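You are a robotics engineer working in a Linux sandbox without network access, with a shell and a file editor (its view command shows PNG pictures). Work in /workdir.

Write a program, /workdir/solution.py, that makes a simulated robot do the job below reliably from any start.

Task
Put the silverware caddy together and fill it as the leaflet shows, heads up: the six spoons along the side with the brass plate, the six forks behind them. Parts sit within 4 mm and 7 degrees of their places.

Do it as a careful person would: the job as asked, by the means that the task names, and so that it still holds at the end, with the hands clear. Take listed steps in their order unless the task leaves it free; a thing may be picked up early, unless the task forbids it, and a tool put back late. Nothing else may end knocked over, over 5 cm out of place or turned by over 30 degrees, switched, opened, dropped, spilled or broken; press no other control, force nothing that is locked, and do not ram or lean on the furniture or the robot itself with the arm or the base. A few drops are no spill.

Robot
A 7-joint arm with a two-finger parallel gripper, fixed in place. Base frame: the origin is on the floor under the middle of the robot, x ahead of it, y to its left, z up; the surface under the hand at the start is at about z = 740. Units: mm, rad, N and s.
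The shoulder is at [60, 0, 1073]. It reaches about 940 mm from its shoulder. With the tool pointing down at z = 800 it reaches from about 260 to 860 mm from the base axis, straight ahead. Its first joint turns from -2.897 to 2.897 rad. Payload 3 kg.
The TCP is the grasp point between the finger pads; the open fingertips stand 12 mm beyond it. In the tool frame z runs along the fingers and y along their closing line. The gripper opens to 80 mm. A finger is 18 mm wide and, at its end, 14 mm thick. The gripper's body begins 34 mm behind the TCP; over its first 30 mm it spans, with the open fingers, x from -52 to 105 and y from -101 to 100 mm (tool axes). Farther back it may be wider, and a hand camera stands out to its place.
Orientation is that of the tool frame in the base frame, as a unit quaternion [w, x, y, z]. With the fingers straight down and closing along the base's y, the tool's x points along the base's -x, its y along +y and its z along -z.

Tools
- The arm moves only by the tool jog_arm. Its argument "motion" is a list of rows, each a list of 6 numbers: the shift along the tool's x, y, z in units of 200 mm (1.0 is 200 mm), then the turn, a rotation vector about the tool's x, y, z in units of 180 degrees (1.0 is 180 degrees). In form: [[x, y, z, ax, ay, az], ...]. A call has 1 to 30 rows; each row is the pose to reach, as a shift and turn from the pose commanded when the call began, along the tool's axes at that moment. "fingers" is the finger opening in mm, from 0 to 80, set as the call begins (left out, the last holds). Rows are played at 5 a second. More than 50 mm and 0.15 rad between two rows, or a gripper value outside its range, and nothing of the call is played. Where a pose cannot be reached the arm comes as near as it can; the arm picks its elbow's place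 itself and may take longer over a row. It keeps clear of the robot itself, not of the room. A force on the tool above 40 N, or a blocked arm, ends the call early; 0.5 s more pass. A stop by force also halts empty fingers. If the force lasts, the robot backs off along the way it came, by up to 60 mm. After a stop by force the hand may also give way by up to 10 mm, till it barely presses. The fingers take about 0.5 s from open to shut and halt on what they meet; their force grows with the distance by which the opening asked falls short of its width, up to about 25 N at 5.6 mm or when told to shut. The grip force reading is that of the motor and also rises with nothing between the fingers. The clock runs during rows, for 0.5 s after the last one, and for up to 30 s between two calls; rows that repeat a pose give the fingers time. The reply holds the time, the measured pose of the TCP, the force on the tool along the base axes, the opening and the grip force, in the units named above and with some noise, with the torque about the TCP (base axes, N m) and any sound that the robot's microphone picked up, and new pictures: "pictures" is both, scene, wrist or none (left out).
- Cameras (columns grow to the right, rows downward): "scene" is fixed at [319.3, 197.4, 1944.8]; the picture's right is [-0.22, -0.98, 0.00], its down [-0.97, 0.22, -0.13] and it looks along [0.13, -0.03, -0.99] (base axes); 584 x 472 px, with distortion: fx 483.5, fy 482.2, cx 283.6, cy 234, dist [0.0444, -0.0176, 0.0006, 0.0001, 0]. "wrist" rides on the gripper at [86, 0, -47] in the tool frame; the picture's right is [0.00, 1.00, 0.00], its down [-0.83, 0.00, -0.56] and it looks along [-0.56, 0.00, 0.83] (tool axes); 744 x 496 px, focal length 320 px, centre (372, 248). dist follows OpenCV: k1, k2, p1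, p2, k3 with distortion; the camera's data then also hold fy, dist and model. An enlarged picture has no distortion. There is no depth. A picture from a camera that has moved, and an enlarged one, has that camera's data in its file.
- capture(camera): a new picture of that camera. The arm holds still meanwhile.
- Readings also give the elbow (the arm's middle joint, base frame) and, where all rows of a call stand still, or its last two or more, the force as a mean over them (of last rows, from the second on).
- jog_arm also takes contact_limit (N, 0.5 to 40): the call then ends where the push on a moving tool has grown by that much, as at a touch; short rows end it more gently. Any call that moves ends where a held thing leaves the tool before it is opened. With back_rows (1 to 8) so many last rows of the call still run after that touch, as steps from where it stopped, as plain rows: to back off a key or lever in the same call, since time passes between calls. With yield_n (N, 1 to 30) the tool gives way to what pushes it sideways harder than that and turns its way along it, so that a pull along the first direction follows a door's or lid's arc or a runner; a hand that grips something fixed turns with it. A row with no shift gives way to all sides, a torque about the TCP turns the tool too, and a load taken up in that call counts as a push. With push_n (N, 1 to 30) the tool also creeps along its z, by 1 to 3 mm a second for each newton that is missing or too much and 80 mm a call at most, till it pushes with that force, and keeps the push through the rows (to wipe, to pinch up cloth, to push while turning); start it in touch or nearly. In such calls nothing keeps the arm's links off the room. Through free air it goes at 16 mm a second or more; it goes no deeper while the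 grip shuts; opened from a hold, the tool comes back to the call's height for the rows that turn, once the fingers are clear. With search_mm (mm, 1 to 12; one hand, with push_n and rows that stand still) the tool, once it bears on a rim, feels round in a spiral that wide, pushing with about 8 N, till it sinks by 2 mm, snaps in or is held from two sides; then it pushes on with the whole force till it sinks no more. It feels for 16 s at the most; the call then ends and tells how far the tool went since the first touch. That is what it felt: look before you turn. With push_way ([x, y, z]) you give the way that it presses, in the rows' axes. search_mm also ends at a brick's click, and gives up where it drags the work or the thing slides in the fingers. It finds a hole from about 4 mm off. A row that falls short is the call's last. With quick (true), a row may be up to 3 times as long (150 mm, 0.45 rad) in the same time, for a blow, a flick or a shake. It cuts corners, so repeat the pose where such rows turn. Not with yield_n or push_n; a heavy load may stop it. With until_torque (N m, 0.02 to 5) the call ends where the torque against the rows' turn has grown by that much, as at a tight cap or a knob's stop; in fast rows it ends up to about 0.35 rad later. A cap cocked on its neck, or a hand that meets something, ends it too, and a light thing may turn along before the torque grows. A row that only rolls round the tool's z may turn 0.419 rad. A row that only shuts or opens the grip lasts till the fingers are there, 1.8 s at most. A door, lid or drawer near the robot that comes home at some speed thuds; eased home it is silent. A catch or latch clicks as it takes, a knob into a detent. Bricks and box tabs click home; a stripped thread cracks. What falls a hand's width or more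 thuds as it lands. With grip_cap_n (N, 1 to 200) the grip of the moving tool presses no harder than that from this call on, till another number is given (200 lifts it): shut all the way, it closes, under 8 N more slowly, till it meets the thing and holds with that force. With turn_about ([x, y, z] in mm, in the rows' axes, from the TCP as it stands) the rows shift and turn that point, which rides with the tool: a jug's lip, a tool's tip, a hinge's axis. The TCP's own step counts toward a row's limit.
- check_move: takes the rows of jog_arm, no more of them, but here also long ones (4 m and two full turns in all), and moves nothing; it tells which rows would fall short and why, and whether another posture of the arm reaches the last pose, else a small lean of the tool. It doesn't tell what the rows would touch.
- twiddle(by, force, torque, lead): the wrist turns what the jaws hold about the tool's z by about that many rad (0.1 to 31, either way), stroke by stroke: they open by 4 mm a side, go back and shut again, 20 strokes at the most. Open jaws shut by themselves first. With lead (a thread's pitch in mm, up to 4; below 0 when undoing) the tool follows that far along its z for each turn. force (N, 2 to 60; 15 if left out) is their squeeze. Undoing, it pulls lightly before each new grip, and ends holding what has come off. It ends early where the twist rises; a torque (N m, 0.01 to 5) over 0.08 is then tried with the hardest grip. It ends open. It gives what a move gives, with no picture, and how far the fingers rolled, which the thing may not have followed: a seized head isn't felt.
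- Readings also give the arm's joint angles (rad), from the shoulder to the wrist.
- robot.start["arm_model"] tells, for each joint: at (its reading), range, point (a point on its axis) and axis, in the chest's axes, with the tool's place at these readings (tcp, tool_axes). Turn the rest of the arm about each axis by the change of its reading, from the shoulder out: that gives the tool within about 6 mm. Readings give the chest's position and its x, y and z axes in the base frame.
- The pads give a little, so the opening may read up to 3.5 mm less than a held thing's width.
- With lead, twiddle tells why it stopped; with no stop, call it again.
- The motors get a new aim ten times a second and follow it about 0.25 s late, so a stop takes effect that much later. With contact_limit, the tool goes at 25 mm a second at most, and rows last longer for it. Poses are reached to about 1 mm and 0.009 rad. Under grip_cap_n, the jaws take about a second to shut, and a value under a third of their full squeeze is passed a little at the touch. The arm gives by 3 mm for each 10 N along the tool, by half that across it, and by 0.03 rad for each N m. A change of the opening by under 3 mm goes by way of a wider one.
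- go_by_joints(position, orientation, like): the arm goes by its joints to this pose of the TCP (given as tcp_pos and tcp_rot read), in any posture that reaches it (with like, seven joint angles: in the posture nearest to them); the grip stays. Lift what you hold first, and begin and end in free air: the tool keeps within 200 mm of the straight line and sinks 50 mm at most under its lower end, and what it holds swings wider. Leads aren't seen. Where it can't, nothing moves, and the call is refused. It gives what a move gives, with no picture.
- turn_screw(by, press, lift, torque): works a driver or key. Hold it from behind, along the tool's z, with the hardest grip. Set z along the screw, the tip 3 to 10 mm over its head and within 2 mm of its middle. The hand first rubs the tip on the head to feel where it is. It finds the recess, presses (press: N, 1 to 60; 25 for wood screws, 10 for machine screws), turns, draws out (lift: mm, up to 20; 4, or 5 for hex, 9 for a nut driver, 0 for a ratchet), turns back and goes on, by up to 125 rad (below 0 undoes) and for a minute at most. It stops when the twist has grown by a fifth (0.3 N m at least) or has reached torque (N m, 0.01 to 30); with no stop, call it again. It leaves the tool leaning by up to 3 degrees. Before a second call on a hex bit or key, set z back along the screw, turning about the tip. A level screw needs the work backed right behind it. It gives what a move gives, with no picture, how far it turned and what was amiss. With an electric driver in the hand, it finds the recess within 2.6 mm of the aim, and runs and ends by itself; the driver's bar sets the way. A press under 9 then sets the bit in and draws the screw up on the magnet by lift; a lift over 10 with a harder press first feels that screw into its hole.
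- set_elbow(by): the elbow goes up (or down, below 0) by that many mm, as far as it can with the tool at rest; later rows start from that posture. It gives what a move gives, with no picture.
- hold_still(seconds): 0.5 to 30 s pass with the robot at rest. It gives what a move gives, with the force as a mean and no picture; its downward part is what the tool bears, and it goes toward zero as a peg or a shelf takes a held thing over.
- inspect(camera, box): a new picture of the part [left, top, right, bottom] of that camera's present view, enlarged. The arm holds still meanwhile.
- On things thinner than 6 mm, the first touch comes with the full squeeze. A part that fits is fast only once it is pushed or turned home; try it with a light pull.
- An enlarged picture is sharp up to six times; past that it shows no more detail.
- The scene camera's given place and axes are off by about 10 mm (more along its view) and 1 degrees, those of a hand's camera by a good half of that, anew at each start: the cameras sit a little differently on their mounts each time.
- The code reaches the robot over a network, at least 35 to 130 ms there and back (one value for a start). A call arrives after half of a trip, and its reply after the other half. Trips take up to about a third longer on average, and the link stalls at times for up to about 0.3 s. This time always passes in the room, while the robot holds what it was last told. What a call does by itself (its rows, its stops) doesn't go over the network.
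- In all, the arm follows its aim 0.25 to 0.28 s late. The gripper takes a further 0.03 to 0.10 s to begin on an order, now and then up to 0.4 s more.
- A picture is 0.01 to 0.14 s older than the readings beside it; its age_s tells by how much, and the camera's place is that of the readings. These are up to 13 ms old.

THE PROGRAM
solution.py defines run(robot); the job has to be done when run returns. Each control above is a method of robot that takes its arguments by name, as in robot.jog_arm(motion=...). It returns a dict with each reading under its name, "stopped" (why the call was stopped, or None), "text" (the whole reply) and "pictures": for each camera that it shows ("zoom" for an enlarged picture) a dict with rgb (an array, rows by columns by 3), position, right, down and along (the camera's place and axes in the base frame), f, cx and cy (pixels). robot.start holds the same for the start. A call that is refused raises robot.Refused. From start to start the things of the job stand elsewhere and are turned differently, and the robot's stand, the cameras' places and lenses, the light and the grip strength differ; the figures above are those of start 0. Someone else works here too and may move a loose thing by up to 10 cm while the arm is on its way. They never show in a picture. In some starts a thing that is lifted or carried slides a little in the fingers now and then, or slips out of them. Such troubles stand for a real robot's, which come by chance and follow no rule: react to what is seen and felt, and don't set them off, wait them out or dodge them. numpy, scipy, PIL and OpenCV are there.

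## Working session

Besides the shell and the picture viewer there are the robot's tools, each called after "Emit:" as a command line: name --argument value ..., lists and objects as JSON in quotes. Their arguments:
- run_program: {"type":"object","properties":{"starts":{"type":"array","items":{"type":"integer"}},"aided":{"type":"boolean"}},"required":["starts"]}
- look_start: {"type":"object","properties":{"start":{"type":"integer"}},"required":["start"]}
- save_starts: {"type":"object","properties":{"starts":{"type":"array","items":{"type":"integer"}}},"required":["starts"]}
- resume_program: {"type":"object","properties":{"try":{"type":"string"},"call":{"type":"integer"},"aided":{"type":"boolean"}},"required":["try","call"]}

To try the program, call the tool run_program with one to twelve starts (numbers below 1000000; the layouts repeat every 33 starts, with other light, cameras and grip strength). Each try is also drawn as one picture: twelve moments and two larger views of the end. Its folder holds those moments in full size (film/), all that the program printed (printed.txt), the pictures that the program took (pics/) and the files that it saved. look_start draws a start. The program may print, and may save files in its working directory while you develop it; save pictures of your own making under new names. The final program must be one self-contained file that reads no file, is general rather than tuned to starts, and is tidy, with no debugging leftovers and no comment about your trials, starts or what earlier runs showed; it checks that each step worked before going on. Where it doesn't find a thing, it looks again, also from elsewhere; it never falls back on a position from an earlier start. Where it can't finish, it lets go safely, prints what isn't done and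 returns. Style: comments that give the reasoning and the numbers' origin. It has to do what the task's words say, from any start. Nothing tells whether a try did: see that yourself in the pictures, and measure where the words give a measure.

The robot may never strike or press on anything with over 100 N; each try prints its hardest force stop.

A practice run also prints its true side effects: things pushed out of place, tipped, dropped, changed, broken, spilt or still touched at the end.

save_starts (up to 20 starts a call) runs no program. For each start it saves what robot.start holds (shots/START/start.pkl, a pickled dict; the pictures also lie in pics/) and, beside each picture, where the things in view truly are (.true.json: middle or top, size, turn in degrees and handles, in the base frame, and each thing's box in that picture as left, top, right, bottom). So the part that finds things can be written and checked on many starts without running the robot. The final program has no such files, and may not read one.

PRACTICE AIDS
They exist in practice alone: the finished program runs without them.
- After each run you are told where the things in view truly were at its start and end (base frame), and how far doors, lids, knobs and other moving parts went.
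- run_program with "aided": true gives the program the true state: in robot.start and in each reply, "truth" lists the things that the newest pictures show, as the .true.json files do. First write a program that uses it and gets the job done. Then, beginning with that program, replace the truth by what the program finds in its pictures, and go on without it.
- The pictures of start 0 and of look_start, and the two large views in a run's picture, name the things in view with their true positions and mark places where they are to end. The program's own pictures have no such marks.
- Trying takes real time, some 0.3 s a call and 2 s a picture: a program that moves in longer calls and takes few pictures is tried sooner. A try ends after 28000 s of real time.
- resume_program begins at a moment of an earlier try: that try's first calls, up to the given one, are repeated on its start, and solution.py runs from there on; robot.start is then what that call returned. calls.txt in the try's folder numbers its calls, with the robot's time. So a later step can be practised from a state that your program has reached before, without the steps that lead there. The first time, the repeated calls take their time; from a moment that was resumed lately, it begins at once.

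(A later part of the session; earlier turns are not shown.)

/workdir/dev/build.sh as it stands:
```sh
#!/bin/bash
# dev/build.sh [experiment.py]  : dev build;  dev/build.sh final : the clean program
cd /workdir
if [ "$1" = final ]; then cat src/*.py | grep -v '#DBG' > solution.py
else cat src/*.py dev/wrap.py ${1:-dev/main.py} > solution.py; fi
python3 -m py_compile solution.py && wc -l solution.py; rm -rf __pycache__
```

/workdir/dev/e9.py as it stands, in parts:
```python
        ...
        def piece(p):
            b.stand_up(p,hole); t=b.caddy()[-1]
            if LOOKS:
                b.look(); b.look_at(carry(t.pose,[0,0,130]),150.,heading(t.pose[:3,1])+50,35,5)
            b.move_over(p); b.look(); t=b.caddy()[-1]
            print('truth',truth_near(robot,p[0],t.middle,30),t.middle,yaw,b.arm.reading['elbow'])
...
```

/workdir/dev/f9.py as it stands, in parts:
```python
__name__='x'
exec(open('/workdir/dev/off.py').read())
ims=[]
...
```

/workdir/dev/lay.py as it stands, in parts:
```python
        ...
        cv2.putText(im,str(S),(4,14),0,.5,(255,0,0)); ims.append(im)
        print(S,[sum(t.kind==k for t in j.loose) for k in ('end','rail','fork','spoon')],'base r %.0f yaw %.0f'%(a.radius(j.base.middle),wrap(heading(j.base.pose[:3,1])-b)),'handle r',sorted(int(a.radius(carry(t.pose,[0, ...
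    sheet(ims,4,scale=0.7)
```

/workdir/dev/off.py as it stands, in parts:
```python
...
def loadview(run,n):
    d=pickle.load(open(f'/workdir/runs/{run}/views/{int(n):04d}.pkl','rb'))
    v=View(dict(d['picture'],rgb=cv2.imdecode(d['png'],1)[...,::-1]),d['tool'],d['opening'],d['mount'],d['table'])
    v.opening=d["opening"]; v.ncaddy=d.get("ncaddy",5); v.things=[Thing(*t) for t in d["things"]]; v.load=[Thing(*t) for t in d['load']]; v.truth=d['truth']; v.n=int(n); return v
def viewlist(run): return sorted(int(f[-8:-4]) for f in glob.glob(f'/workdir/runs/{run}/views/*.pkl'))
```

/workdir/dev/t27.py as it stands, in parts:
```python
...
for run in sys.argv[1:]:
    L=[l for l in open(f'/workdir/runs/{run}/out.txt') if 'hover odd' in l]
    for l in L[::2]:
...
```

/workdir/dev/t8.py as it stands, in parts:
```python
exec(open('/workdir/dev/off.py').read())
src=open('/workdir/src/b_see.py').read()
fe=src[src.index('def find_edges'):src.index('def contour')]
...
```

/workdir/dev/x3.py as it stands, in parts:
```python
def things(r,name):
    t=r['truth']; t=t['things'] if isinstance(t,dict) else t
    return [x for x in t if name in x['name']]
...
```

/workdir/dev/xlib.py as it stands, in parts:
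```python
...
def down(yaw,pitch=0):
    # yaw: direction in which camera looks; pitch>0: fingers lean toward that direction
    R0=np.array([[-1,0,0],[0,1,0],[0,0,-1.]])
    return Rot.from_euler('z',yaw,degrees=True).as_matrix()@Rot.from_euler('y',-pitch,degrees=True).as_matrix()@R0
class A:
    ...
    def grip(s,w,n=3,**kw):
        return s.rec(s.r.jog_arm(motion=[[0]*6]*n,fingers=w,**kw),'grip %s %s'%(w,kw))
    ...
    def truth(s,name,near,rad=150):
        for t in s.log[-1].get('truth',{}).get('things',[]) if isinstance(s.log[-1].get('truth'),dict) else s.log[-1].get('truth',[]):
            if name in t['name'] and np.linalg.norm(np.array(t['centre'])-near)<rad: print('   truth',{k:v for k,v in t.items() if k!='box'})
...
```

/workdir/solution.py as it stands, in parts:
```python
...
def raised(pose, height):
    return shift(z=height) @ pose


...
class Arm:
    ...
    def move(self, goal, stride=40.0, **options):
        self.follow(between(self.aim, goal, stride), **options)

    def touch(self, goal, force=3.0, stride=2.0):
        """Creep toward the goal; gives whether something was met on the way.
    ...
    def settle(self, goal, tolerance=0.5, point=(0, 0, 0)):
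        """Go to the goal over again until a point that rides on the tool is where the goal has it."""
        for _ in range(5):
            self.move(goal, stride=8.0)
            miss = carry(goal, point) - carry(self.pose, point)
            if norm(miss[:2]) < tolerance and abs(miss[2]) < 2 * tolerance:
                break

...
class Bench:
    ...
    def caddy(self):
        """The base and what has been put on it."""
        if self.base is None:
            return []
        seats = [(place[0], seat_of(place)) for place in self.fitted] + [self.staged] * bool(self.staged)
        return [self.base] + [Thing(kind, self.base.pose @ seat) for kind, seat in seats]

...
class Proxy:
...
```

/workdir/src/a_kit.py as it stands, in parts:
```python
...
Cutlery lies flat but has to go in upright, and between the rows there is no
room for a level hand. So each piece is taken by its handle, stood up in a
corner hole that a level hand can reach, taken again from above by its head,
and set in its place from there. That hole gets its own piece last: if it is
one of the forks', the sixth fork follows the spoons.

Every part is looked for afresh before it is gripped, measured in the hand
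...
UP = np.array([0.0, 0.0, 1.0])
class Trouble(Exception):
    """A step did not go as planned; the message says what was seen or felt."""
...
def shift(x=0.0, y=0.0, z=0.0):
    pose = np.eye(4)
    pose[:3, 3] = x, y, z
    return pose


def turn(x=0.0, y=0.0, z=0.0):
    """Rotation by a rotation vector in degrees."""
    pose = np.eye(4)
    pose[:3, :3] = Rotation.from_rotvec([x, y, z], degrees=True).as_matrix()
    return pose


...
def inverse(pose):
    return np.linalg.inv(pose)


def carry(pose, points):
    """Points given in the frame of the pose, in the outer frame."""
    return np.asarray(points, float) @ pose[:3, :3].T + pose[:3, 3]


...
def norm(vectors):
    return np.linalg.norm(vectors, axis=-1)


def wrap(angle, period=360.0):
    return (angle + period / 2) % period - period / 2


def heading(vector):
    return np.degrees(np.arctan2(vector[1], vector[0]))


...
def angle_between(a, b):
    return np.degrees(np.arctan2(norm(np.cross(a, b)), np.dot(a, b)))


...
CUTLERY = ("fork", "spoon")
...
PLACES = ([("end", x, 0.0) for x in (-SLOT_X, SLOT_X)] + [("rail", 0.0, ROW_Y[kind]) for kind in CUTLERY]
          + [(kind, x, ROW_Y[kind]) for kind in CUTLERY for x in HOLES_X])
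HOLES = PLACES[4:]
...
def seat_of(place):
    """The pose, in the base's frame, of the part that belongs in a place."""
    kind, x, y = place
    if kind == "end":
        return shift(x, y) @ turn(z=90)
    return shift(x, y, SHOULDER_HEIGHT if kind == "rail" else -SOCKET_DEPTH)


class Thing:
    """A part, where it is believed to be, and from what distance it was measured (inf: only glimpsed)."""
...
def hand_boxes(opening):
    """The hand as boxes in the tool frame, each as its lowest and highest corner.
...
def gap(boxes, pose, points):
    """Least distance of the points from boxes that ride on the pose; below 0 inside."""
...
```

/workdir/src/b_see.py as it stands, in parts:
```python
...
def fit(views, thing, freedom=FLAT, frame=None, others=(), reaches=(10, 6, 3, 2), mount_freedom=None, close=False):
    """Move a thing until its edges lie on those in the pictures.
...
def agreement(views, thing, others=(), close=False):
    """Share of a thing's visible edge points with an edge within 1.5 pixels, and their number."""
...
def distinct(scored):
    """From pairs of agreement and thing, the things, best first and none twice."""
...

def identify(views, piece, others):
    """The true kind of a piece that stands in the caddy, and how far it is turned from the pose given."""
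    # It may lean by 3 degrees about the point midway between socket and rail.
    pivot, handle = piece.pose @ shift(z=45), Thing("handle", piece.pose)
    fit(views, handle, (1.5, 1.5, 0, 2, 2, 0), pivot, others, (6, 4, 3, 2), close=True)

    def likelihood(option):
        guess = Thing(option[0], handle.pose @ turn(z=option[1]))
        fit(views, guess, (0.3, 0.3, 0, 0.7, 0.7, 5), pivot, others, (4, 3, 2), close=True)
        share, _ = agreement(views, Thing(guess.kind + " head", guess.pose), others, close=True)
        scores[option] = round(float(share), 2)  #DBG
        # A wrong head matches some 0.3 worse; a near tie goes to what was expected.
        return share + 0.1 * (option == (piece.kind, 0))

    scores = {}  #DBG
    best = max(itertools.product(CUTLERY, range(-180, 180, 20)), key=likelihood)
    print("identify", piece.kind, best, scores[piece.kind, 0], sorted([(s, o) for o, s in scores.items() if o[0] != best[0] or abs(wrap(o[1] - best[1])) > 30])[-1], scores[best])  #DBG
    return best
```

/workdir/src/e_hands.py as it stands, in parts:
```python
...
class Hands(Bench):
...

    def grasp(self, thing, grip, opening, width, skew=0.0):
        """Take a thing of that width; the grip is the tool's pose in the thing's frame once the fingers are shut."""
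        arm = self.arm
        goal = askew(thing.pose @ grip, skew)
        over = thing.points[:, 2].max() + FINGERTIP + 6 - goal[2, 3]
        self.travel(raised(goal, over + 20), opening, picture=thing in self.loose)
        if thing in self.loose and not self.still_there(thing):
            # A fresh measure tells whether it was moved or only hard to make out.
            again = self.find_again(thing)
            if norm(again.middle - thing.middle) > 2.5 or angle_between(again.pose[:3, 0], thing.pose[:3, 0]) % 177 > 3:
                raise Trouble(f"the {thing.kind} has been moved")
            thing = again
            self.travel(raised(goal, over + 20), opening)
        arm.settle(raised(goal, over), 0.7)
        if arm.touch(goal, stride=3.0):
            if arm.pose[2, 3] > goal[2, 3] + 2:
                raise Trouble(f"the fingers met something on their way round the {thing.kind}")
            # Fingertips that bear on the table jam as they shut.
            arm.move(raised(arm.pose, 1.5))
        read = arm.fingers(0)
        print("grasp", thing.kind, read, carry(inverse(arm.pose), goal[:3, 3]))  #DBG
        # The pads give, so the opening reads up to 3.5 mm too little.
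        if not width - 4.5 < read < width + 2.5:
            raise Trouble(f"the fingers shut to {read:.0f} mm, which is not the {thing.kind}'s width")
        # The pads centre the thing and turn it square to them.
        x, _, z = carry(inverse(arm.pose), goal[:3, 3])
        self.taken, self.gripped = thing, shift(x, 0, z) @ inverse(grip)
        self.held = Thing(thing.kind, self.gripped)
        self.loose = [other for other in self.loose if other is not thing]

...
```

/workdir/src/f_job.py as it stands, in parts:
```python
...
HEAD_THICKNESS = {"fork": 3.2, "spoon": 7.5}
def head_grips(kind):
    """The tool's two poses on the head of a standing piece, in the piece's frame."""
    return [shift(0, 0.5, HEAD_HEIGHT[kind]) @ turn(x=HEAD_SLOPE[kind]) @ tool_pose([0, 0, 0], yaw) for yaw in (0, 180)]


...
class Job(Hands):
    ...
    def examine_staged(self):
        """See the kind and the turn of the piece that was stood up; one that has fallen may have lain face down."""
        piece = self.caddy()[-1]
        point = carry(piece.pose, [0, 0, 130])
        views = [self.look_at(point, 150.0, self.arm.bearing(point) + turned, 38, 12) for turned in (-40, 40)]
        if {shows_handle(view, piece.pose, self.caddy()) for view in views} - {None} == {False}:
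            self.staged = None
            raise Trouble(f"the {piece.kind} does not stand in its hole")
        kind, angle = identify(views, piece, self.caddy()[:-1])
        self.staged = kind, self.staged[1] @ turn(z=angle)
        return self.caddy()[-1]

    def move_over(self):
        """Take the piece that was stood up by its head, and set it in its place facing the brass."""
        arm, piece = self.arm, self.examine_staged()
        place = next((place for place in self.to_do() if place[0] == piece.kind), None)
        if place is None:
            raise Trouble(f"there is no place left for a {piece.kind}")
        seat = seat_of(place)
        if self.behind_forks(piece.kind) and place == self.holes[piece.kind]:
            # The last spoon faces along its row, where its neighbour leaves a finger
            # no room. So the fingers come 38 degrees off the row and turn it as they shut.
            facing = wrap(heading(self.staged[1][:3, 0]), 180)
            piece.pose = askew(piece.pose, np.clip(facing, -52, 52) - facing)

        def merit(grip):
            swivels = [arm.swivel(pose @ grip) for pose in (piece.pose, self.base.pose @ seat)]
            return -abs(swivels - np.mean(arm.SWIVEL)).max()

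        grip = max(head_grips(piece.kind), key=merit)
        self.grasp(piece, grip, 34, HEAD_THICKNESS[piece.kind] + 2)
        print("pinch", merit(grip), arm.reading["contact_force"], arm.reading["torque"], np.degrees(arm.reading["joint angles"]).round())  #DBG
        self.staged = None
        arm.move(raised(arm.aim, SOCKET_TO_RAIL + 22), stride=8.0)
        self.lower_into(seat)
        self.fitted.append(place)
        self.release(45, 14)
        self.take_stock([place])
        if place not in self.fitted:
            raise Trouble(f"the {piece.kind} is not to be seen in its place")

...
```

View /workdir/dev/m.png

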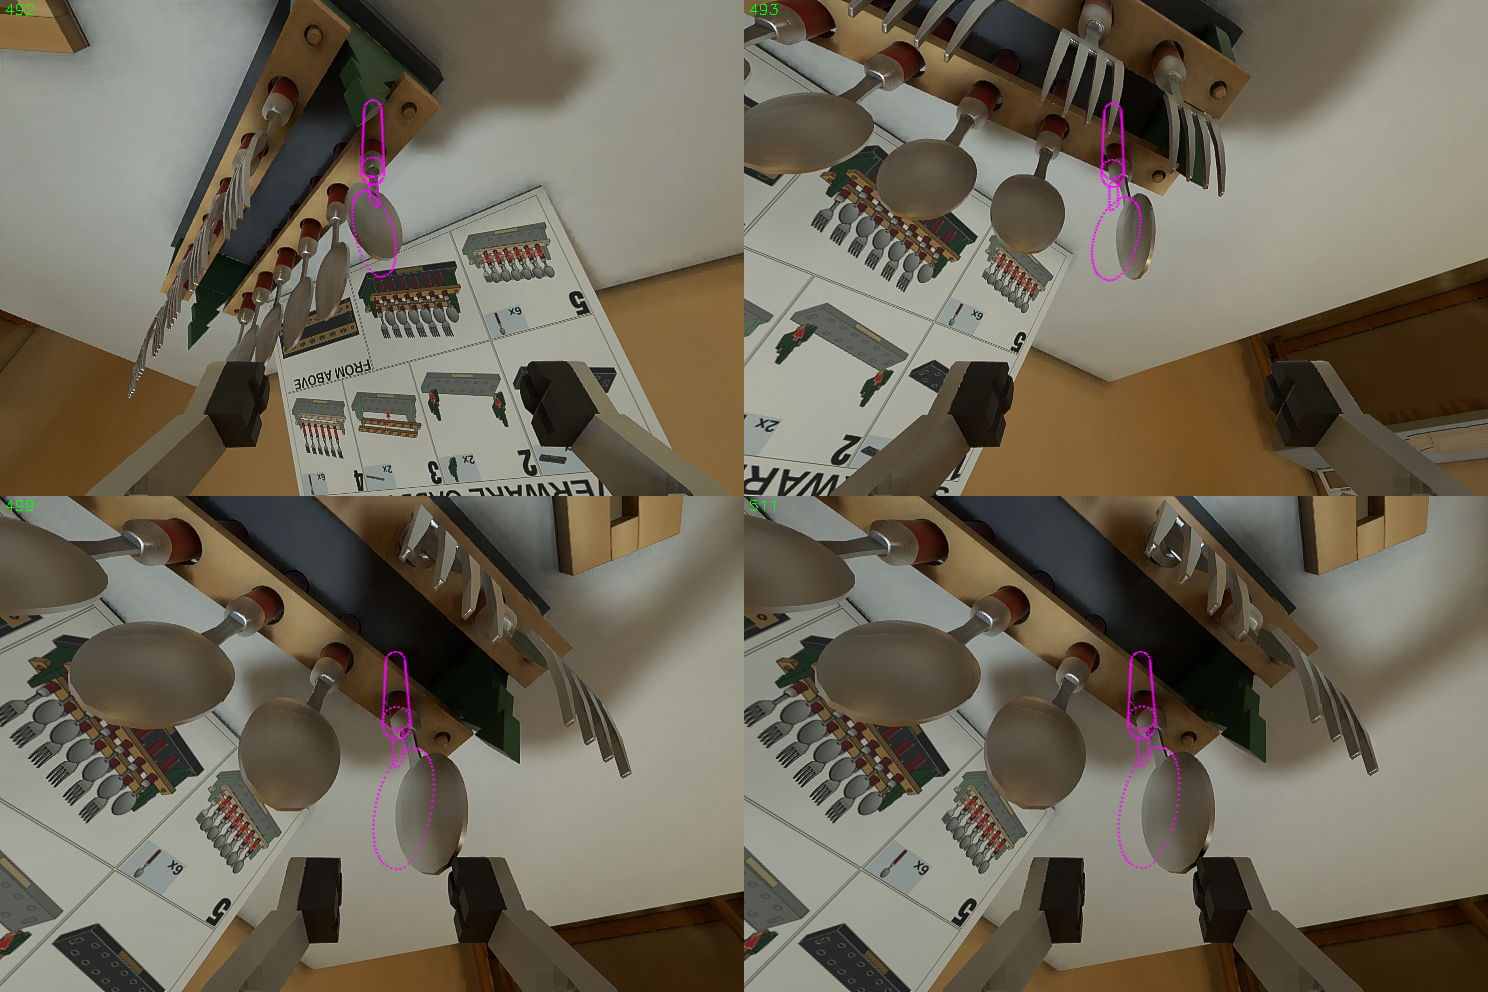

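```bash
cd /workdir; python3 - <<'EOF'
p='src/b_see.py'; s=open(p).read()
old=s[s.index("def identify("):]
new='''def identify(views, piece, others):
    """For a piece that stands in the caddy: its true kind, its turn from the pose given, and its pose as it leans."""
    # It may lean by 5 degrees about the point midway between socket and rail.
    pivot, handle = piece.pose @ shift(z=45), Thing("handle", piece.pose)
    fit(views, handle, (1.5, 1.5, 0, 2, 2, 0), pivot, others, (6, 4, 3, 2), close=True)

    def attempt(kind, angle):
        guess = Thing(kind, handle.pose @ turn(z=angle))
        fit(views, guess, (0.3, 0.3, 0, 0.7, 0.7, 5), pivot, others, (4, 3, 2), close=True)
        share, _ = agreement(views, Thing(kind + " head", guess.pose), others, close=True)
        scores[kind, angle] = round(float(share), 2)  #DBG
        # A wrong head matches some 0.3 worse; a near tie goes to what was expected.
        return share + 0.1 * (kind == piece.kind and angle == 0), kind, angle, guess.pose

    scores = {}  #DBG
    best = max(attempt(kind, angle) for kind in CUTLERY for angle in range(-180, 180, 20))
    print("identify", piece.kind, best[1:3], scores[piece.kind, 0], sorted([(s, o) for o, s in scores.items() if o[0] != best[1] or abs(wrap(o[1] - best[2])) > 30])[-1], scores[best[1:3]])  #DBG
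    return best[1:]
'''
s=s.replace(old,new); open(p,'w').write(s)
EOF
cat > dev/f10.py <<'EOF'
__name__='x'
exec(open('/workdir/dev/off.py').read())
import re,builtins
for run in sys.argv[1:]:
    L=viewlist(run)
    for line in open(f'/workdir/runs/{run}/out.txt'):
        if 'STAGED' not in line: continue
        n=int(line[1:].split()[0]); vs=[loadview(run,k) for k in L[L.index(n)-1:L.index(n)+1]]
        c=vs[1].things[:vs[1].ncaddy]; piece=c[-1]
        print=lambda *a:None
        kind,angle,pose=identify(vs,piece,c[:-1]); print=builtins.print
        R=c[0].pose[:3,:3].T; T=[x for v in vs for x in (v.truth['things'] if isinstance(v.truth,dict) else v.truth) if norm(np.array(x['centre'])-piece.middle)<20]
        print(run,n,kind,angle,'head',(R@(carry(pose,[0,0,165])-carry(piece.pose,[0,0,165])))[:2].round(1),'mid',(R@(Thing(kind,pose).middle-Thing(kind,piece.pose).middle))[:2].round(1),'yaw %.0f'%heading(pose[:3,0]),'| true',*([(R@(np.array(T[0]['centre'])-piece.middle))[:2].round(1),T[0]['yaw'],T[0]['tilt']] if T else []))
EOF
python3 dev/f10.py 051_start350 051_start341 > dev/out/a.txt & python3 dev/f10.py 051_start376 051_start383 > dev/out/b.txt; wait; cat dev/out/a.txt dev/out/b.txt; grep -c "met something on their way round the \(fork\|spoon\)" runs/04*/out.txt | grep -v ":0"
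```

```text
051_start350 98 fork 0 head [ 1.2 -1.5] mid [ 1.1 -0.1] yaw -19 | true [ 1.6 -0.1] -18.0 0
051_start350 130 fork 0 head [ 1.1 -0.3] mid [1.1 0.4] yaw -15 | true [1.2 0.9] -18.0 0
051_start350 161 fork 0 head [ 0.6 -1.8] mid [ 0.5 -0.6] yaw -19 | true [ 0.7 -0.4] -18.0 0
051_start350 193 fork 0 head [ 0.4 -2.5] mid [ 0.2 -1. ] yaw -20 | true [-0.3 -0.8] -19.0 0
051_start350 226 fork 0 head [ 0.6 -2. ] mid [ 0.5 -0.5] yaw -19 | true [ 0.7 -0.4] -18.0 0
051_start350 262 fork 0 head [ 1.3 -2.4] mid [ 0.9 -0.8] yaw -3 | true [ 0.7 -0.4] -2.0 0
051_start350 298 spoon 0 head [ 0.8 -1.8] mid [-0.  -0.8] yaw -113 | true [-0.1 -1.1] -111.0 1
051_start350 333 spoon 0 head [ 0.1 -2.8] mid [-0.5 -1.6] yaw -114 | true [-1.  -1.4] -112.0 0
051_start350 373 spoon 20 head [6.  4.3] mid [2.7 2.4] yaw -109 | true [2.9 2.3] -111.0 4
051_start350 414 spoon 20 head [8.4 5.1] mid [3.9 2.6] yaw -109 | true [3.8 2.6] -111.0 5
051_start350 448 spoon 0 head [-0.2 -2.5] mid [-0.1 -1.1] yaw -112 | true [-0.1 -1.1] -112.0 1
051_start350 493 spoon 20 head [7.7 5.9] mid [3.8 3.1] yaw -110 | true
051_start350 507 spoon 0 head [7.8 6.3] mid [3.7 3.5] yaw -109 | true
051_start350 519 spoon 0 head [7.8 6.6] mid [3.8 3. ] yaw -111 | true
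051_start350 531 spoon 0 head [8.3 6.8] mid [4.  3.6] yaw -109 | true
051_start350 545 spoon 0 head [8.5 6.8] mid [3.9 3.3] yaw -109 | true
051_start350 567 spoon 80 head [8.5 7.9] mid [3.8 4.2] yaw -111 | true
051_start341 98 fork 0 head [ 1.1 -1.7] mid [ 0.7 -0.5] yaw -11 | true [ 0.6 -0.3] -10.0 0
051_start341 132 fork 0 head [ 0.7 -1. ] mid [0.3 0.1] yaw -10 | true [0.1 0.6] -10.0 0
051_start341 171 fork 0 head [ 1.1 -2.9] mid [ 0.7 -1.6] yaw -10 | true [ 0.2 -1.6] -10.0 0
051_start341 207 fork 0 head [ 1.3 -2.7] mid [ 0.9 -1.3] yaw -10 | true [ 1.  -1.1] -10.0 0
051_start341 244 fork 0 head [ 1.4 -2.1] mid [ 1.1 -1. ] yaw -10 | true [ 0.6 -0.3] -10.0 0
051_start341 278 fork 0 head [ 0.8 -1.2] mid [ 0.5 -0.2] yaw -4 | true [0.1 0.6] -2.0 0
051_start341 320 spoon 0 head [-0.1 -0.9] mid [-0.3 -0.2] yaw -121 | true [-0.5 -0.4] -120.0 0
051_start341 354 spoon 20 head [ 6.7 -1.7] mid [ 3.1 -0.8] yaw -120 | true [ 2.2 -1.1] -120.0 3
051_start341 389 spoon 0 head [-0.2 -1.9] mid [-0.2 -0.7] yaw -121 | true [-0.9 -1.8] -120.0 0
051_start341 432 spoon 0 head [5.1 4.6] mid [2.  2.6] yaw -120 | true [1.6 2. ] -120.0 3
051_start341 478 spoon 0 head [ 0.2 -1.8] mid [-0.1 -1. ] yaw -120 | true [-0.9 -1.8] -120.0 0
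051_start341 529 spoon 0 head [ 2.  -1.3] mid [ 0.5 -0.4] yaw -120 | true
051_start376 96 fork 0 head [-1.1 -1.4] mid [-0.5 -0.3] yaw -89 | true [-0.4 -0.7] -90.0 0
051_start376 126 fork 0 head [-1.6 -2.1] mid [-1.  -0.6] yaw -89 | true [-1.2 -0.2] -90.0 0
051_start376 158 fork 0 head [-1.4 -2. ] mid [-0.8 -0.7] yaw -89 | true [-0.4 -0.7] -90.0 0
051_start376 191 fork 0 head [-1.1 -1.6] mid [-0.6 -0.4] yaw -89 | true [-0.4 -0.7] -90.0 0
051_start376 224 fork 0 head [-0.8 -1.9] mid [-0.1 -0.8] yaw -89 | true [-0.4 -0.7] -90.0 0
051_start376 261 fork 0 head [-1.5 -1.9] mid [-1.1 -0.7] yaw -89 | true [-1.2 -0.2] -89.0 0
051_start376 296 spoon 0 head [-4.2 -1.3] mid [-1.6 -0.4] yaw 30 | true [-2.  -1.1] 28.0 2
051_start376 330 spoon -20 head [-0.4 -0.4] mid [0.4 0.2] yaw 29 | true [ 0.8 -0.3] 28.0 1
051_start376 365 spoon -40 head [-0.3  5.9] mid [0.3 2.9] yaw -1 | true [-3.2  2.9] 28.0 5
051_start376 398 spoon 0 head [-0.7 -2.5] mid [ 0.3 -1.2] yaw 30 | true [ 0.3 -1.2] 28.0 1
051_start376 427 spoon 0 head [-8.2  6.3] mid [-3.3  3.3] yaw 32 | true [-3.2  2.9] 28.0 5
051_start376 476 spoon -20 head [-0.3 -0.9] mid [ 0.4 -0.3] yaw 28 | true
051_start383 111 fork 0 head [ 0.6 -2.6] mid [ 0.5 -1.2] yaw -19 | true [ 0.1 -1.6] -18.0 0
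051_start383 142 fork 0 head [ 1.  -2.1] mid [ 1.  -0.6] yaw -17 | true [ 1.1 -1.2] -18.0 0
051_start383 180 fork 0 head [ 1.7 -2.3] mid [ 1.6 -0.8] yaw -18 | true [ 1.1 -1.2] -18.0 0
051_start383 210 fork 0 head [ 0.3 -2.6] mid [ 0.3 -1.2] yaw -18 | true [ 0.1 -1.6] -18.0 0
051_start383 248 fork 0 head [ 0.4 -2.3] mid [ 0.4 -0.7] yaw -18 | true [ 0.1 -1.6] -18.0 0
051_start383 288 fork 0 head [ 1.2 -1.7] mid [ 0.8 -0.3] yaw -3 | true [ 0.7 -0.3] -1.0 0
051_start383 324 spoon 0 head [7.4 5.3] mid [3.2 3. ] yaw -112 | true [2.9 2.3] -111.0 4
051_start383 369 spoon 0 head [ 0.5 -1.9] mid [-0.1 -1.1] yaw -113 | true [-0.1 -1. ] -111.0 1
051_start383 404 spoon 0 head [6.4 5.5] mid [2.7 2.8] yaw -112 | true [2.9 2.3] -111.0 4
051_start383 446 spoon 0 head [-0.8 -0.8] mid [-0.6  0.2] yaw -128 | true [-1.4 -0.4] -128.0 0
051_start383 481 spoon 0 head [0.6 0.6] mid [-0.3  1. ] yaw -112 | true [-0.8  0.9] -111.0 1
051_start383 527 spoon 0 head [7.6 4.9] mid [3.1 2.6] yaw -112 | true [3.8 2.7] -111.0 4
```

```bash
cd /workdir; python3 - <<'EOF'
def sub(p,old,new):
    s=open(p).read(); assert s.count(old)==1,(p,old,s.count(old)); open(p,'w').write(s.replace(old,new))
p='src/b_see.py'; s=open(p).read()
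old=s[s.index("def identify("):]
new='''def identify(views, piece, others):
    """A piece that is believed to stand in the caddy so, with its true kind, turn and lean."""
    # It may lean by 5 degrees about the point midway between socket and rail.
    pivot, handle = piece.pose @ shift(z=45), Thing("handle", piece.pose)
    fit(views, handle, (1.5, 1.5, 0, 2, 2, 0), pivot, others, (6, 4, 3, 2), close=True)

    def attempt(kind, angle):
        guess = Thing(kind, handle.pose @ turn(z=angle))
        fit(views, guess, (0.3, 0.3, 0, 0.7, 0.7, 5), pivot, others, (4, 3, 2), close=True)
        share, _ = agreement(views, Thing(kind + " head", guess.pose), others, close=True)
        guess.scores = share, angle  #DBG
        # A wrong head matches some 0.3 worse; a near tie goes to what was expected.
        return share + 0.1 * (kind == piece.kind and angle == 0), guess

    return distinct(attempt(kind, angle) for kind in CUTLERY for angle in range(-180, 180, 20))[0]
'''
sub(p,old,new)
p='src/f_job.py'
sub(p,'''        """See the kind and the turn of the piece that was stood up; one that has fallen may have lain face down."""
''','''        """See how the piece that was stood up stands; it may have turned in its hole, or have lain face down."""
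''')
sub(p,'''        kind, angle = identify(views, piece, self.caddy()[:-1])
        self.staged = kind, self.staged[1] @ turn(z=angle)
        return self.caddy()[-1]
''','''        seen = identify(views, piece, self.caddy()[:-1])
        self.staged = seen.kind, self.staged[1] @ turn(z=heading(seen.pose[:3, 0]) - heading(piece.pose[:3, 0]))
        print("identify", piece.kind, seen.kind, *seen.scores, heading(self.staged[1][:3, 0]), angle_between(seen.pose[:3, 2], UP))  #DBG
        return seen
''')
sub(p,'''        arm, piece = self.arm, self.examine_staged()
''','''        seen = self.examine_staged()
        arm, piece = self.arm, self.caddy()[-1]
''')
sub(p,'''        self.grasp(piece, grip, 34, HEAD_THICKNESS[piece.kind] + 2)
''','''        # The head of a piece that leans in its hole is up to 12 mm off; the open fingers allow for 4.
        aside = carry(inverse(piece.pose @ grip) @ seen.pose, grip[:3, 3])[1]
        print("aside", aside)  #DBG
        self.grasp(piece, grip, 34, HEAD_THICKNESS[piece.kind] + 2, aside=aside * (abs(aside) > 4))
''')
p='src/e_hands.py'
sub(p,'''    def grasp(self, thing, grip, opening, width, skew=0.0):
        """Take a thing of that width; the grip is the tool's pose in the thing's frame once the fingers are shut."""
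''','''    def grasp(self, thing, grip, opening, width, skew=0.0, aside=0.0):
        """Take a thing of that width; the grip is the tool's pose in the thing's frame once the fingers are shut.

        They may come askew, or go down so far aside along their closing line.
        """
''')
sub(p,'''        arm.settle(raised(goal, over), 0.7)
        if arm.touch(goal, stride=3.0):
            if arm.pose[2, 3] > goal[2, 3] + 2:
                raise Trouble(f"the fingers met something on their way round the {thing.kind}")
            # Fingertips that bear on the table jam as they shut.
            arm.move(raised(arm.pose, 1.5))
''','''        beside = goal @ shift(y=aside)
        arm.settle(raised(beside, over), 0.7)
        if arm.touch(beside, stride=3.0):
            if arm.pose[2, 3] > beside[2, 3] + 2:
                raise Trouble(f"the fingers met something on their way round the {thing.kind}")
            # Fingertips that bear on the table jam as they shut.
            arm.move(raised(arm.pose, 1.5))
        if aside:
            arm.move(goal, stride=4.0)
''')
p='src/a_kit.py'
sub(p,'''room for a level hand. So each piece is taken by its handle, stood up in a
corner hole that a level hand can reach, taken again from above by its head,
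and set in its place from there. That hole gets its own piece last: if it is
one of the forks', the sixth fork follows the spoons.
''','''room for a level hand. So each piece is taken by its handle or neck, stood up
in a corner hole that a level hand can reach, taken again from above by its
head, and set in its place from there. That hole is the last of its row to be
filled.
''')
EOF
cat > dev/x10.py <<'EOF'
import random
_run = run; _Job = Job
def run(robot):
    """test only: forks are skipped (taken as fitted); every spoon gets the skewed head grip of the last one"""
    global _t0, Job; _t0 = _time.time()
    robot = Proxy(robot); b = _Job(robot); _state.update(job=b, spy=False); Job = lambda r: b
    choose = b.choose_holes
    def choose_holes():
        choose(); b.fitted += [p for p in HOLES if p[0] == 'fork']; print('holes', b.holes)
    b.choose_holes = choose_holes
    try:
        _run(robot)
    except Exception: print(traceback.format_exc()); builtins.print('EXC')
EOF
dev/build.sh dev/x10.py; sed -i 's/if self.behind_forks(piece.kind) and place == self.holes\[piece.kind\]:/if self.behind_forks(piece.kind):/' solution.py; grep -n "if self.behind_forks(piece.kind)" solution.py
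cat > dev/f11.py <<'EOF'
__name__='x'
exec(open('/workdir/dev/off.py').read())
# room for the open fingers at the last spoon, over all leans of it and of its neighbour
hole=('spoon',110.,-34.); others=[Thing(p[0],seat_of(p)) for p in PLACES if p!=hole]; P=np.vstack([t.points for t in others])
for thr in (4,2,0):
  worst=[]
  for facing in (52,128):
    for ax in (-3.5,-2,-1,0,1,2,3.5):
      for ay in (-3.5,-2,-1,0,1,2,3.5):
        seen=Thing('spoon',seat_of(hole)@shift(z=35)@turn(ax,ay)@shift(z=-35)@turn(z=90)); piece=seat_of(hole)@turn(z=facing); grip=head_grips('spoon')[0]
        a=carry(inverse(piece@grip)@seen.pose,grip[:3,3])[1]; g=piece@grip@shift(y=a*(abs(a)>thr))
        worst.append((min(gap(hand_boxes(34)[3:],raised(g,h),seen.points) for h in range(0,40,4)),min(gap(hand_boxes(34)[3:],raised(g,h),P) for h in range(0,40,8))))
  print(thr,np.min(worst,0))
EOF
python3 dev/f11.py
```

```text
2189 solution.py
1877:        for grip in [NECK_GRIP] if self.behind_forks(piece.kind) else grips:
1976:        if self.behind_forks(piece.kind):
4 [-0.39  5.01]
2 [1.54 5.01]
0 [2.14 5.01]
```

```bash
cd /workdir; sed -i 's/the open fingers allow for 4\./the open fingers allow for 3./; s/abs(aside) > 4/abs(aside) > 3/' src/f_job.py; dev/build.sh dev/x10.py; sed -i 's/if self.behind_forks(piece.kind) and place == self.holes\[piece.kind\]:/if self.behind_forks(piece.kind):/' solution.py
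```

```text
2189 solution.py
```

Emit:
run_program --starts '[374,416,449,409,386]' --aided true

```text
start 374: the program ran to its end; ended at 931 s after 323 calls; force stops 0; side effects: none; picture: runs/052_start374/film.png
truly, at the start (base frame, mm): slate caddy base middle [450.0, 409.0, 753.0], turned 150.0 degrees; pine tree end middle [252.0, 344.0, 813.0], turned -59.0 degrees; pine tree end middle [399.0, 244.0, 813.0], turned -38.0 degrees; caddy rail middle [310.0, 567.0, 746.0], turned 45.0 degrees; caddy rail middle [570.0, 224.0, 746.0], turned 43.0 degrees; bistro fork middle [186.0, 519.0, 747.0], turned -47.0 degrees; bistro fork middle [145.0, 549.0, 747.0], turned -43.0 degrees; bistro fork middle [120.0, 583.0, 747.0], turned -45.0 degrees; bistro fork middle [87.0, 611.0, 747.0], turned -44.0 degrees; bistro fork middle [37.0, 631.0, 747.0], turned -43.0 degrees; bistro fork middle [56.0, 752.0, 747.0], turned -42.0 degrees; bistro spoon middle [553.0, 129.0, 747.0], turned -47.0 degrees; bistro spoon middle [587.0, 103.0, 747.0], turned -43.0 degrees; bistro spoon middle [627.0, 72.0, 747.0], turned -45.0 degrees; bistro spoon middle [653.0, 29.0, 747.0], turned -47.0 degrees; bistro spoon middle [687.0, 3.0, 747.0], turned -43.0 degrees
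truly, at the end (base frame, mm): slate caddy base middle [450.0, 409.0, 753.0], turned 150.0 degrees; pine tree end middle [322.0, 482.0, 818.0], turned -120.0 degrees; pine tree end middle [578.0, 336.0, 818.0], turned -119.0 degrees; caddy rail middle [467.0, 437.0, 824.0], turned 150.0 degrees; caddy rail middle [434.0, 378.0, 824.0], turned 150.0 degrees; bistro fork middle [186.0, 519.0, 747.0], turned -47.0 degrees; bistro fork middle [145.0, 549.0, 747.0], turned -43.0 degrees; bistro fork middle [120.0, 583.0, 747.0], turned -45.0 degrees; bistro fork middle [87.0, 611.0, 747.0], turned -44.0 degrees; bistro fork middle [37.0, 631.0, 747.0], turned -43.0 degrees; bistro fork middle [56.0, 752.0, 747.0], turned -42.0 degrees; bistro spoon middle [563.0, 385.0, 847.0], turned 151.0 degrees; bistro spoon middle [523.0, 405.0, 847.0], turned 147.0 degrees; bistro spoon middle [486.0, 428.0, 847.0], turned 151.0 degrees; bistro spoon middle [447.0, 449.0, 847.0], turned 150.0 degrees; bistro spoon middle [411.0, 471.0, 847.0], turned 151.0 degrees

start 416: the program ran to its end; ended at 856 s after 298 calls; force stops 0; side effects: none; picture: runs/052_start416/film.png
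truly, at the start (base frame, mm): slate caddy base middle [513.0, 462.0, 753.0], turned 159.0 degrees; pine tree end middle [335.0, 394.0, 813.0], turned -50.0 degrees; pine tree end middle [422.0, 261.0, 813.0], turned -78.0 degrees; caddy rail middle [287.0, 538.0, 746.0], turned 47.0 degrees; caddy rail middle [593.0, 251.0, 746.0], turned 45.0 degrees; bistro fork middle [212.0, 545.0, 747.0], turned -47.0 degrees; bistro fork middle [185.0, 587.0, 747.0], turned -46.0 degrees; bistro fork middle [155.0, 619.0, 747.0], turned -45.0 degrees; bistro fork middle [127.0, 656.0, 747.0], turned -46.0 degrees; bistro fork middle [85.0, 680.0, 747.0], turned -43.0 degrees; bistro fork middle [68.0, 767.0, 747.0], turned -41.0 degrees; bistro spoon middle [595.0, 182.0, 747.0], turned -46.0 degrees; bistro spoon middle [623.0, 138.0, 747.0], turned -43.0 degrees; bistro spoon middle [662.0, 108.0, 747.0], turned -45.0 degrees; bistro spoon middle [688.0, 64.0, 747.0], turned -47.0 degrees; bistro spoon middle [723.0, 39.0, 747.0], turned -43.0 degrees
truly, at the end (base frame, mm): slate caddy base middle [513.0, 462.0, 753.0], turned 159.0 degrees; pine tree end middle [376.0, 516.0, 818.0], turned -111.0 degrees; pine tree end middle [649.0, 408.0, 818.0], turned -111.0 degrees; caddy rail middle [525.0, 494.0, 824.0], turned -21.0 degrees; caddy rail middle [501.0, 431.0, 824.0], turned -21.0 degrees; bistro fork middle [212.0, 545.0, 747.0], turned -47.0 degrees; bistro fork middle [185.0, 587.0, 747.0], turned -46.0 degrees; bistro fork middle [155.0, 619.0, 747.0], turned -45.0 degrees; bistro fork middle [127.0, 656.0, 747.0], turned -46.0 degrees; bistro fork middle [85.0, 680.0, 747.0], turned -43.0 degrees; bistro fork middle [68.0, 767.0, 747.0], turned -41.0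 degrees; bistro spoon middle [627.0, 453.0, 847.0], turned 159.0 degrees; bistro spoon middle [586.0, 469.0, 847.0], turned 159.0 degrees; bistro spoon middle [545.0, 487.0, 847.0], turned 159.0 degrees; bistro spoon middle [504.0, 503.0, 847.0], turned 159.0 degrees; bistro spoon middle [464.0, 518.0, 847.0], turned 159.0 degrees

start 449: the program ran to its end; ended at 892 s after 338 calls; force stops 0; side effects: none; picture: runs/052_start449/film.png
truly, at the start (base frame, mm): slate caddy base middle [513.0, 462.0, 753.0], turned 159.0 degrees; pine tree end middle [335.0, 394.0, 813.0], turned -50.0 degrees; pine tree end middle [422.0, 261.0, 813.0], turned -78.0 degrees; caddy rail middle [287.0, 538.0, 746.0], turned 47.0 degrees; caddy rail middle [593.0, 251.0, 746.0], turned 45.0 degrees; bistro fork middle [212.0, 545.0, 747.0], turned -47.0 degrees; bistro fork middle [185.0, 587.0, 747.0], turned -46.0 degrees; bistro fork middle [155.0, 619.0, 747.0], turned -45.0 degrees; bistro fork middle [127.0, 656.0, 747.0], turned -46.0 degrees; bistro fork middle [85.0, 680.0, 747.0], turned -43.0 degrees; bistro fork middle [68.0, 767.0, 747.0], turned -41.0 degrees; bistro spoon middle [595.0, 182.0, 747.0], turned -46.0 degrees; bistro spoon middle [623.0, 138.0, 747.0], turned -43.0 degrees; bistro spoon middle [662.0, 108.0, 747.0], turned -45.0 degrees; bistro spoon middle [688.0, 64.0, 747.0], turned -47.0 degrees; bistro spoon middle [723.0, 39.0, 747.0], turned -43.0 degrees
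truly, at the end (base frame, mm): slate caddy base middle [513.0, 462.0, 753.0], turned 159.0 degrees; pine tree end middle [375.0, 515.0, 818.0], turned -111.0 degrees; pine tree end middle [649.0, 408.0, 818.0], turned -111.0 degrees; caddy rail middle [525.0, 493.0, 824.0], turned -22.0 degrees; caddy rail middle [500.0, 430.0, 824.0], turned -21.0 degrees; bistro fork middle [212.0, 545.0, 747.0], turned -47.0 degrees; bistro fork middle [185.0, 587.0, 747.0], turned -46.0 degrees; bistro fork middle [155.0, 619.0, 747.0], turned -45.0 degrees; bistro fork middle [127.0, 656.0, 747.0], turned -46.0 degrees; bistro fork middle [85.0, 680.0, 747.0], turned -43.0 degrees; bistro fork middle [68.0, 767.0, 747.0], turned -41.0 degrees; bistro spoon middle [627.0, 452.0, 847.0], turned 159.0 degrees; bistro spoon middle [587.0, 468.0, 847.0], turned 159.0 degrees; bistro spoon middle [545.0, 486.0, 847.0], turned 159.0 degrees; bistro spoon middle [504.0, 500.0, 847.0], turned 160.0 degrees; bistro spoon middle [462.0, 517.0, 847.0], turned 158.0 degrees

start 409: the program ran to its end; ended at 773 s after 292 calls; force stops 0; side effects: none; picture: runs/052_start409/film.png
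truly, at the start (base frame, mm): slate caddy base middle [524.0, 409.0, 753.0], turned 118.0 degrees; pine tree end middle [339.0, 360.0, 813.0], turned -49.0 degrees; pine tree end middle [463.0, 219.0, 813.0], turned -23.0 degrees; caddy rail middle [329.0, 516.0, 746.0], turned 45.0 degrees; caddy rail middle [629.0, 216.0, 746.0], turned 45.0 degrees; bistro fork middle [248.0, 515.0, 747.0], turned -43.0 degrees; bistro fork middle [214.0, 546.0, 747.0], turned -43.0 degrees; bistro fork middle [190.0, 583.0, 747.0], turned -45.0 degrees; bistro fork middle [152.0, 605.0, 747.0], turned -46.0 degrees; bistro fork middle [120.0, 645.0, 747.0], turned -43.0 degrees; bistro fork middle [88.0, 739.0, 747.0], turned -36.0 degrees; bistro spoon middle [623.0, 137.0, 747.0], turned -46.0 degrees; bistro spoon middle [658.0, 103.0, 747.0], turned -43.0 degrees; bistro spoon middle [697.0, 72.0, 747.0], turned -45.0 degrees; bistro spoon middle [724.0, 29.0, 747.0], turned -46.0 degrees; bistro spoon middle [758.0, 3.0, 747.0], turned -43.0 degrees
truly, at the end (base frame, mm): slate caddy base middle [524.0, 409.0, 753.0], turned 118.0 degrees; pine tree end middle [455.0, 539.0, 818.0], turned -152.0 degrees; pine tree end middle [594.0, 279.0, 818.0], turned 28.0 degrees; caddy rail middle [494.0, 392.0, 824.0], turned 118.0 degrees; caddy rail middle [554.0, 426.0, 824.0], turned 118.0 degrees; bistro fork middle [248.0, 515.0, 747.0], turned -43.0 degrees; bistro fork middle [214.0, 546.0, 747.0], turned -43.0 degrees; bistro fork middle [190.0, 583.0, 747.0], turned -45.0 degrees; bistro fork middle [152.0, 605.0, 747.0], turned -46.0 degrees; bistro fork middle [120.0, 645.0, 747.0], turned -43.0 degrees; bistro fork middle [88.0, 739.0, 747.0], turned -36.0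 degrees; bistro spoon middle [502.0, 521.0, 847.0], turned 118.0 degrees; bistro spoon middle [524.0, 484.0, 847.0], turned 118.0 degrees; bistro spoon middle [543.0, 445.0, 847.0], turned 118.0 degrees; bistro spoon middle [566.0, 407.0, 847.0], turned 118.0 degrees; bistro spoon middle [584.0, 367.0, 847.0], turned 118.0 degrees

start 386: the program ran to its end; ended at 671 s after 274 calls; force stops 0; side effects: none; picture: runs/052_start386/film.png
truly, at the start (base frame, mm): slate caddy base middle [471.0, 495.0, 753.0], turned 130.0 degrees; pine tree end middle [350.0, 418.0, 813.0], turned -54.0 degrees; pine tree end middle [326.0, 315.0, 813.0], turned -35.0 degrees; caddy rail middle [279.0, 603.0, 746.0], turned 47.0 degrees; caddy rail middle [553.0, 288.0, 746.0], turned 45.0 degrees; bistro fork middle [172.0, 580.0, 747.0], turned -48.0 degrees; bistro fork middle [145.0, 620.0, 747.0], turned -43.0 degrees; bistro fork middle [120.0, 654.0, 747.0], turned -45.0 degrees; bistro fork middle [80.0, 681.0, 747.0], turned -44.0 degrees; bistro fork middle [50.0, 715.0, 747.0], turned -43.0 degrees; bistro fork middle [22.0, 785.0, 747.0], turned -52.0 degrees; bistro spoon middle [535.0, 189.0, 747.0], turned -48.0 degrees; bistro spoon middle [587.0, 174.0, 747.0], turned -43.0 degrees; bistro spoon middle [627.0, 143.0, 747.0], turned -45.0 degrees; bistro spoon middle [653.0, 100.0, 747.0], turned -47.0 degrees; bistro spoon middle [687.0, 74.0, 747.0], turned -43.0 degrees
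truly, at the end (base frame, mm): slate caddy base middle [471.0, 495.0, 753.0], turned 130.0 degrees; pine tree end middle [566.0, 383.0, 818.0], turned -140.0 degrees; pine tree end middle [376.0, 607.0, 818.0], turned -140.0 degrees; caddy rail middle [445.0, 473.0, 824.0], turned 130.0 degrees; caddy rail middle [497.0, 517.0, 824.0], turned 130.0 degrees; bistro fork middle [172.0, 580.0, 747.0], turned -48.0 degrees; bistro fork middle [145.0, 620.0, 747.0], turned -43.0 degrees; bistro fork middle [120.0, 654.0, 747.0], turned -45.0 degrees; bistro fork middle [80.0, 681.0, 747.0], turned -44.0 degrees; bistro fork middle [50.0, 715.0, 747.0], turned -43.0 degrees; bistro fork middle [22.0, 785.0, 747.0], turned -52.0 degrees; bistro spoon middle [426.0, 602.0, 847.0], turned 130.0 degrees; bistro spoon middle [455.0, 567.0, 847.0], turned 137.0 degrees; bistro spoon middle [482.0, 534.0, 847.0], turned 138.0 degrees; bistro spoon middle [511.0, 500.0, 847.0], turned 131.0 degrees; bistro spoon middle [566.0, 149.0, 747.0], turned 100.0 degrees
```

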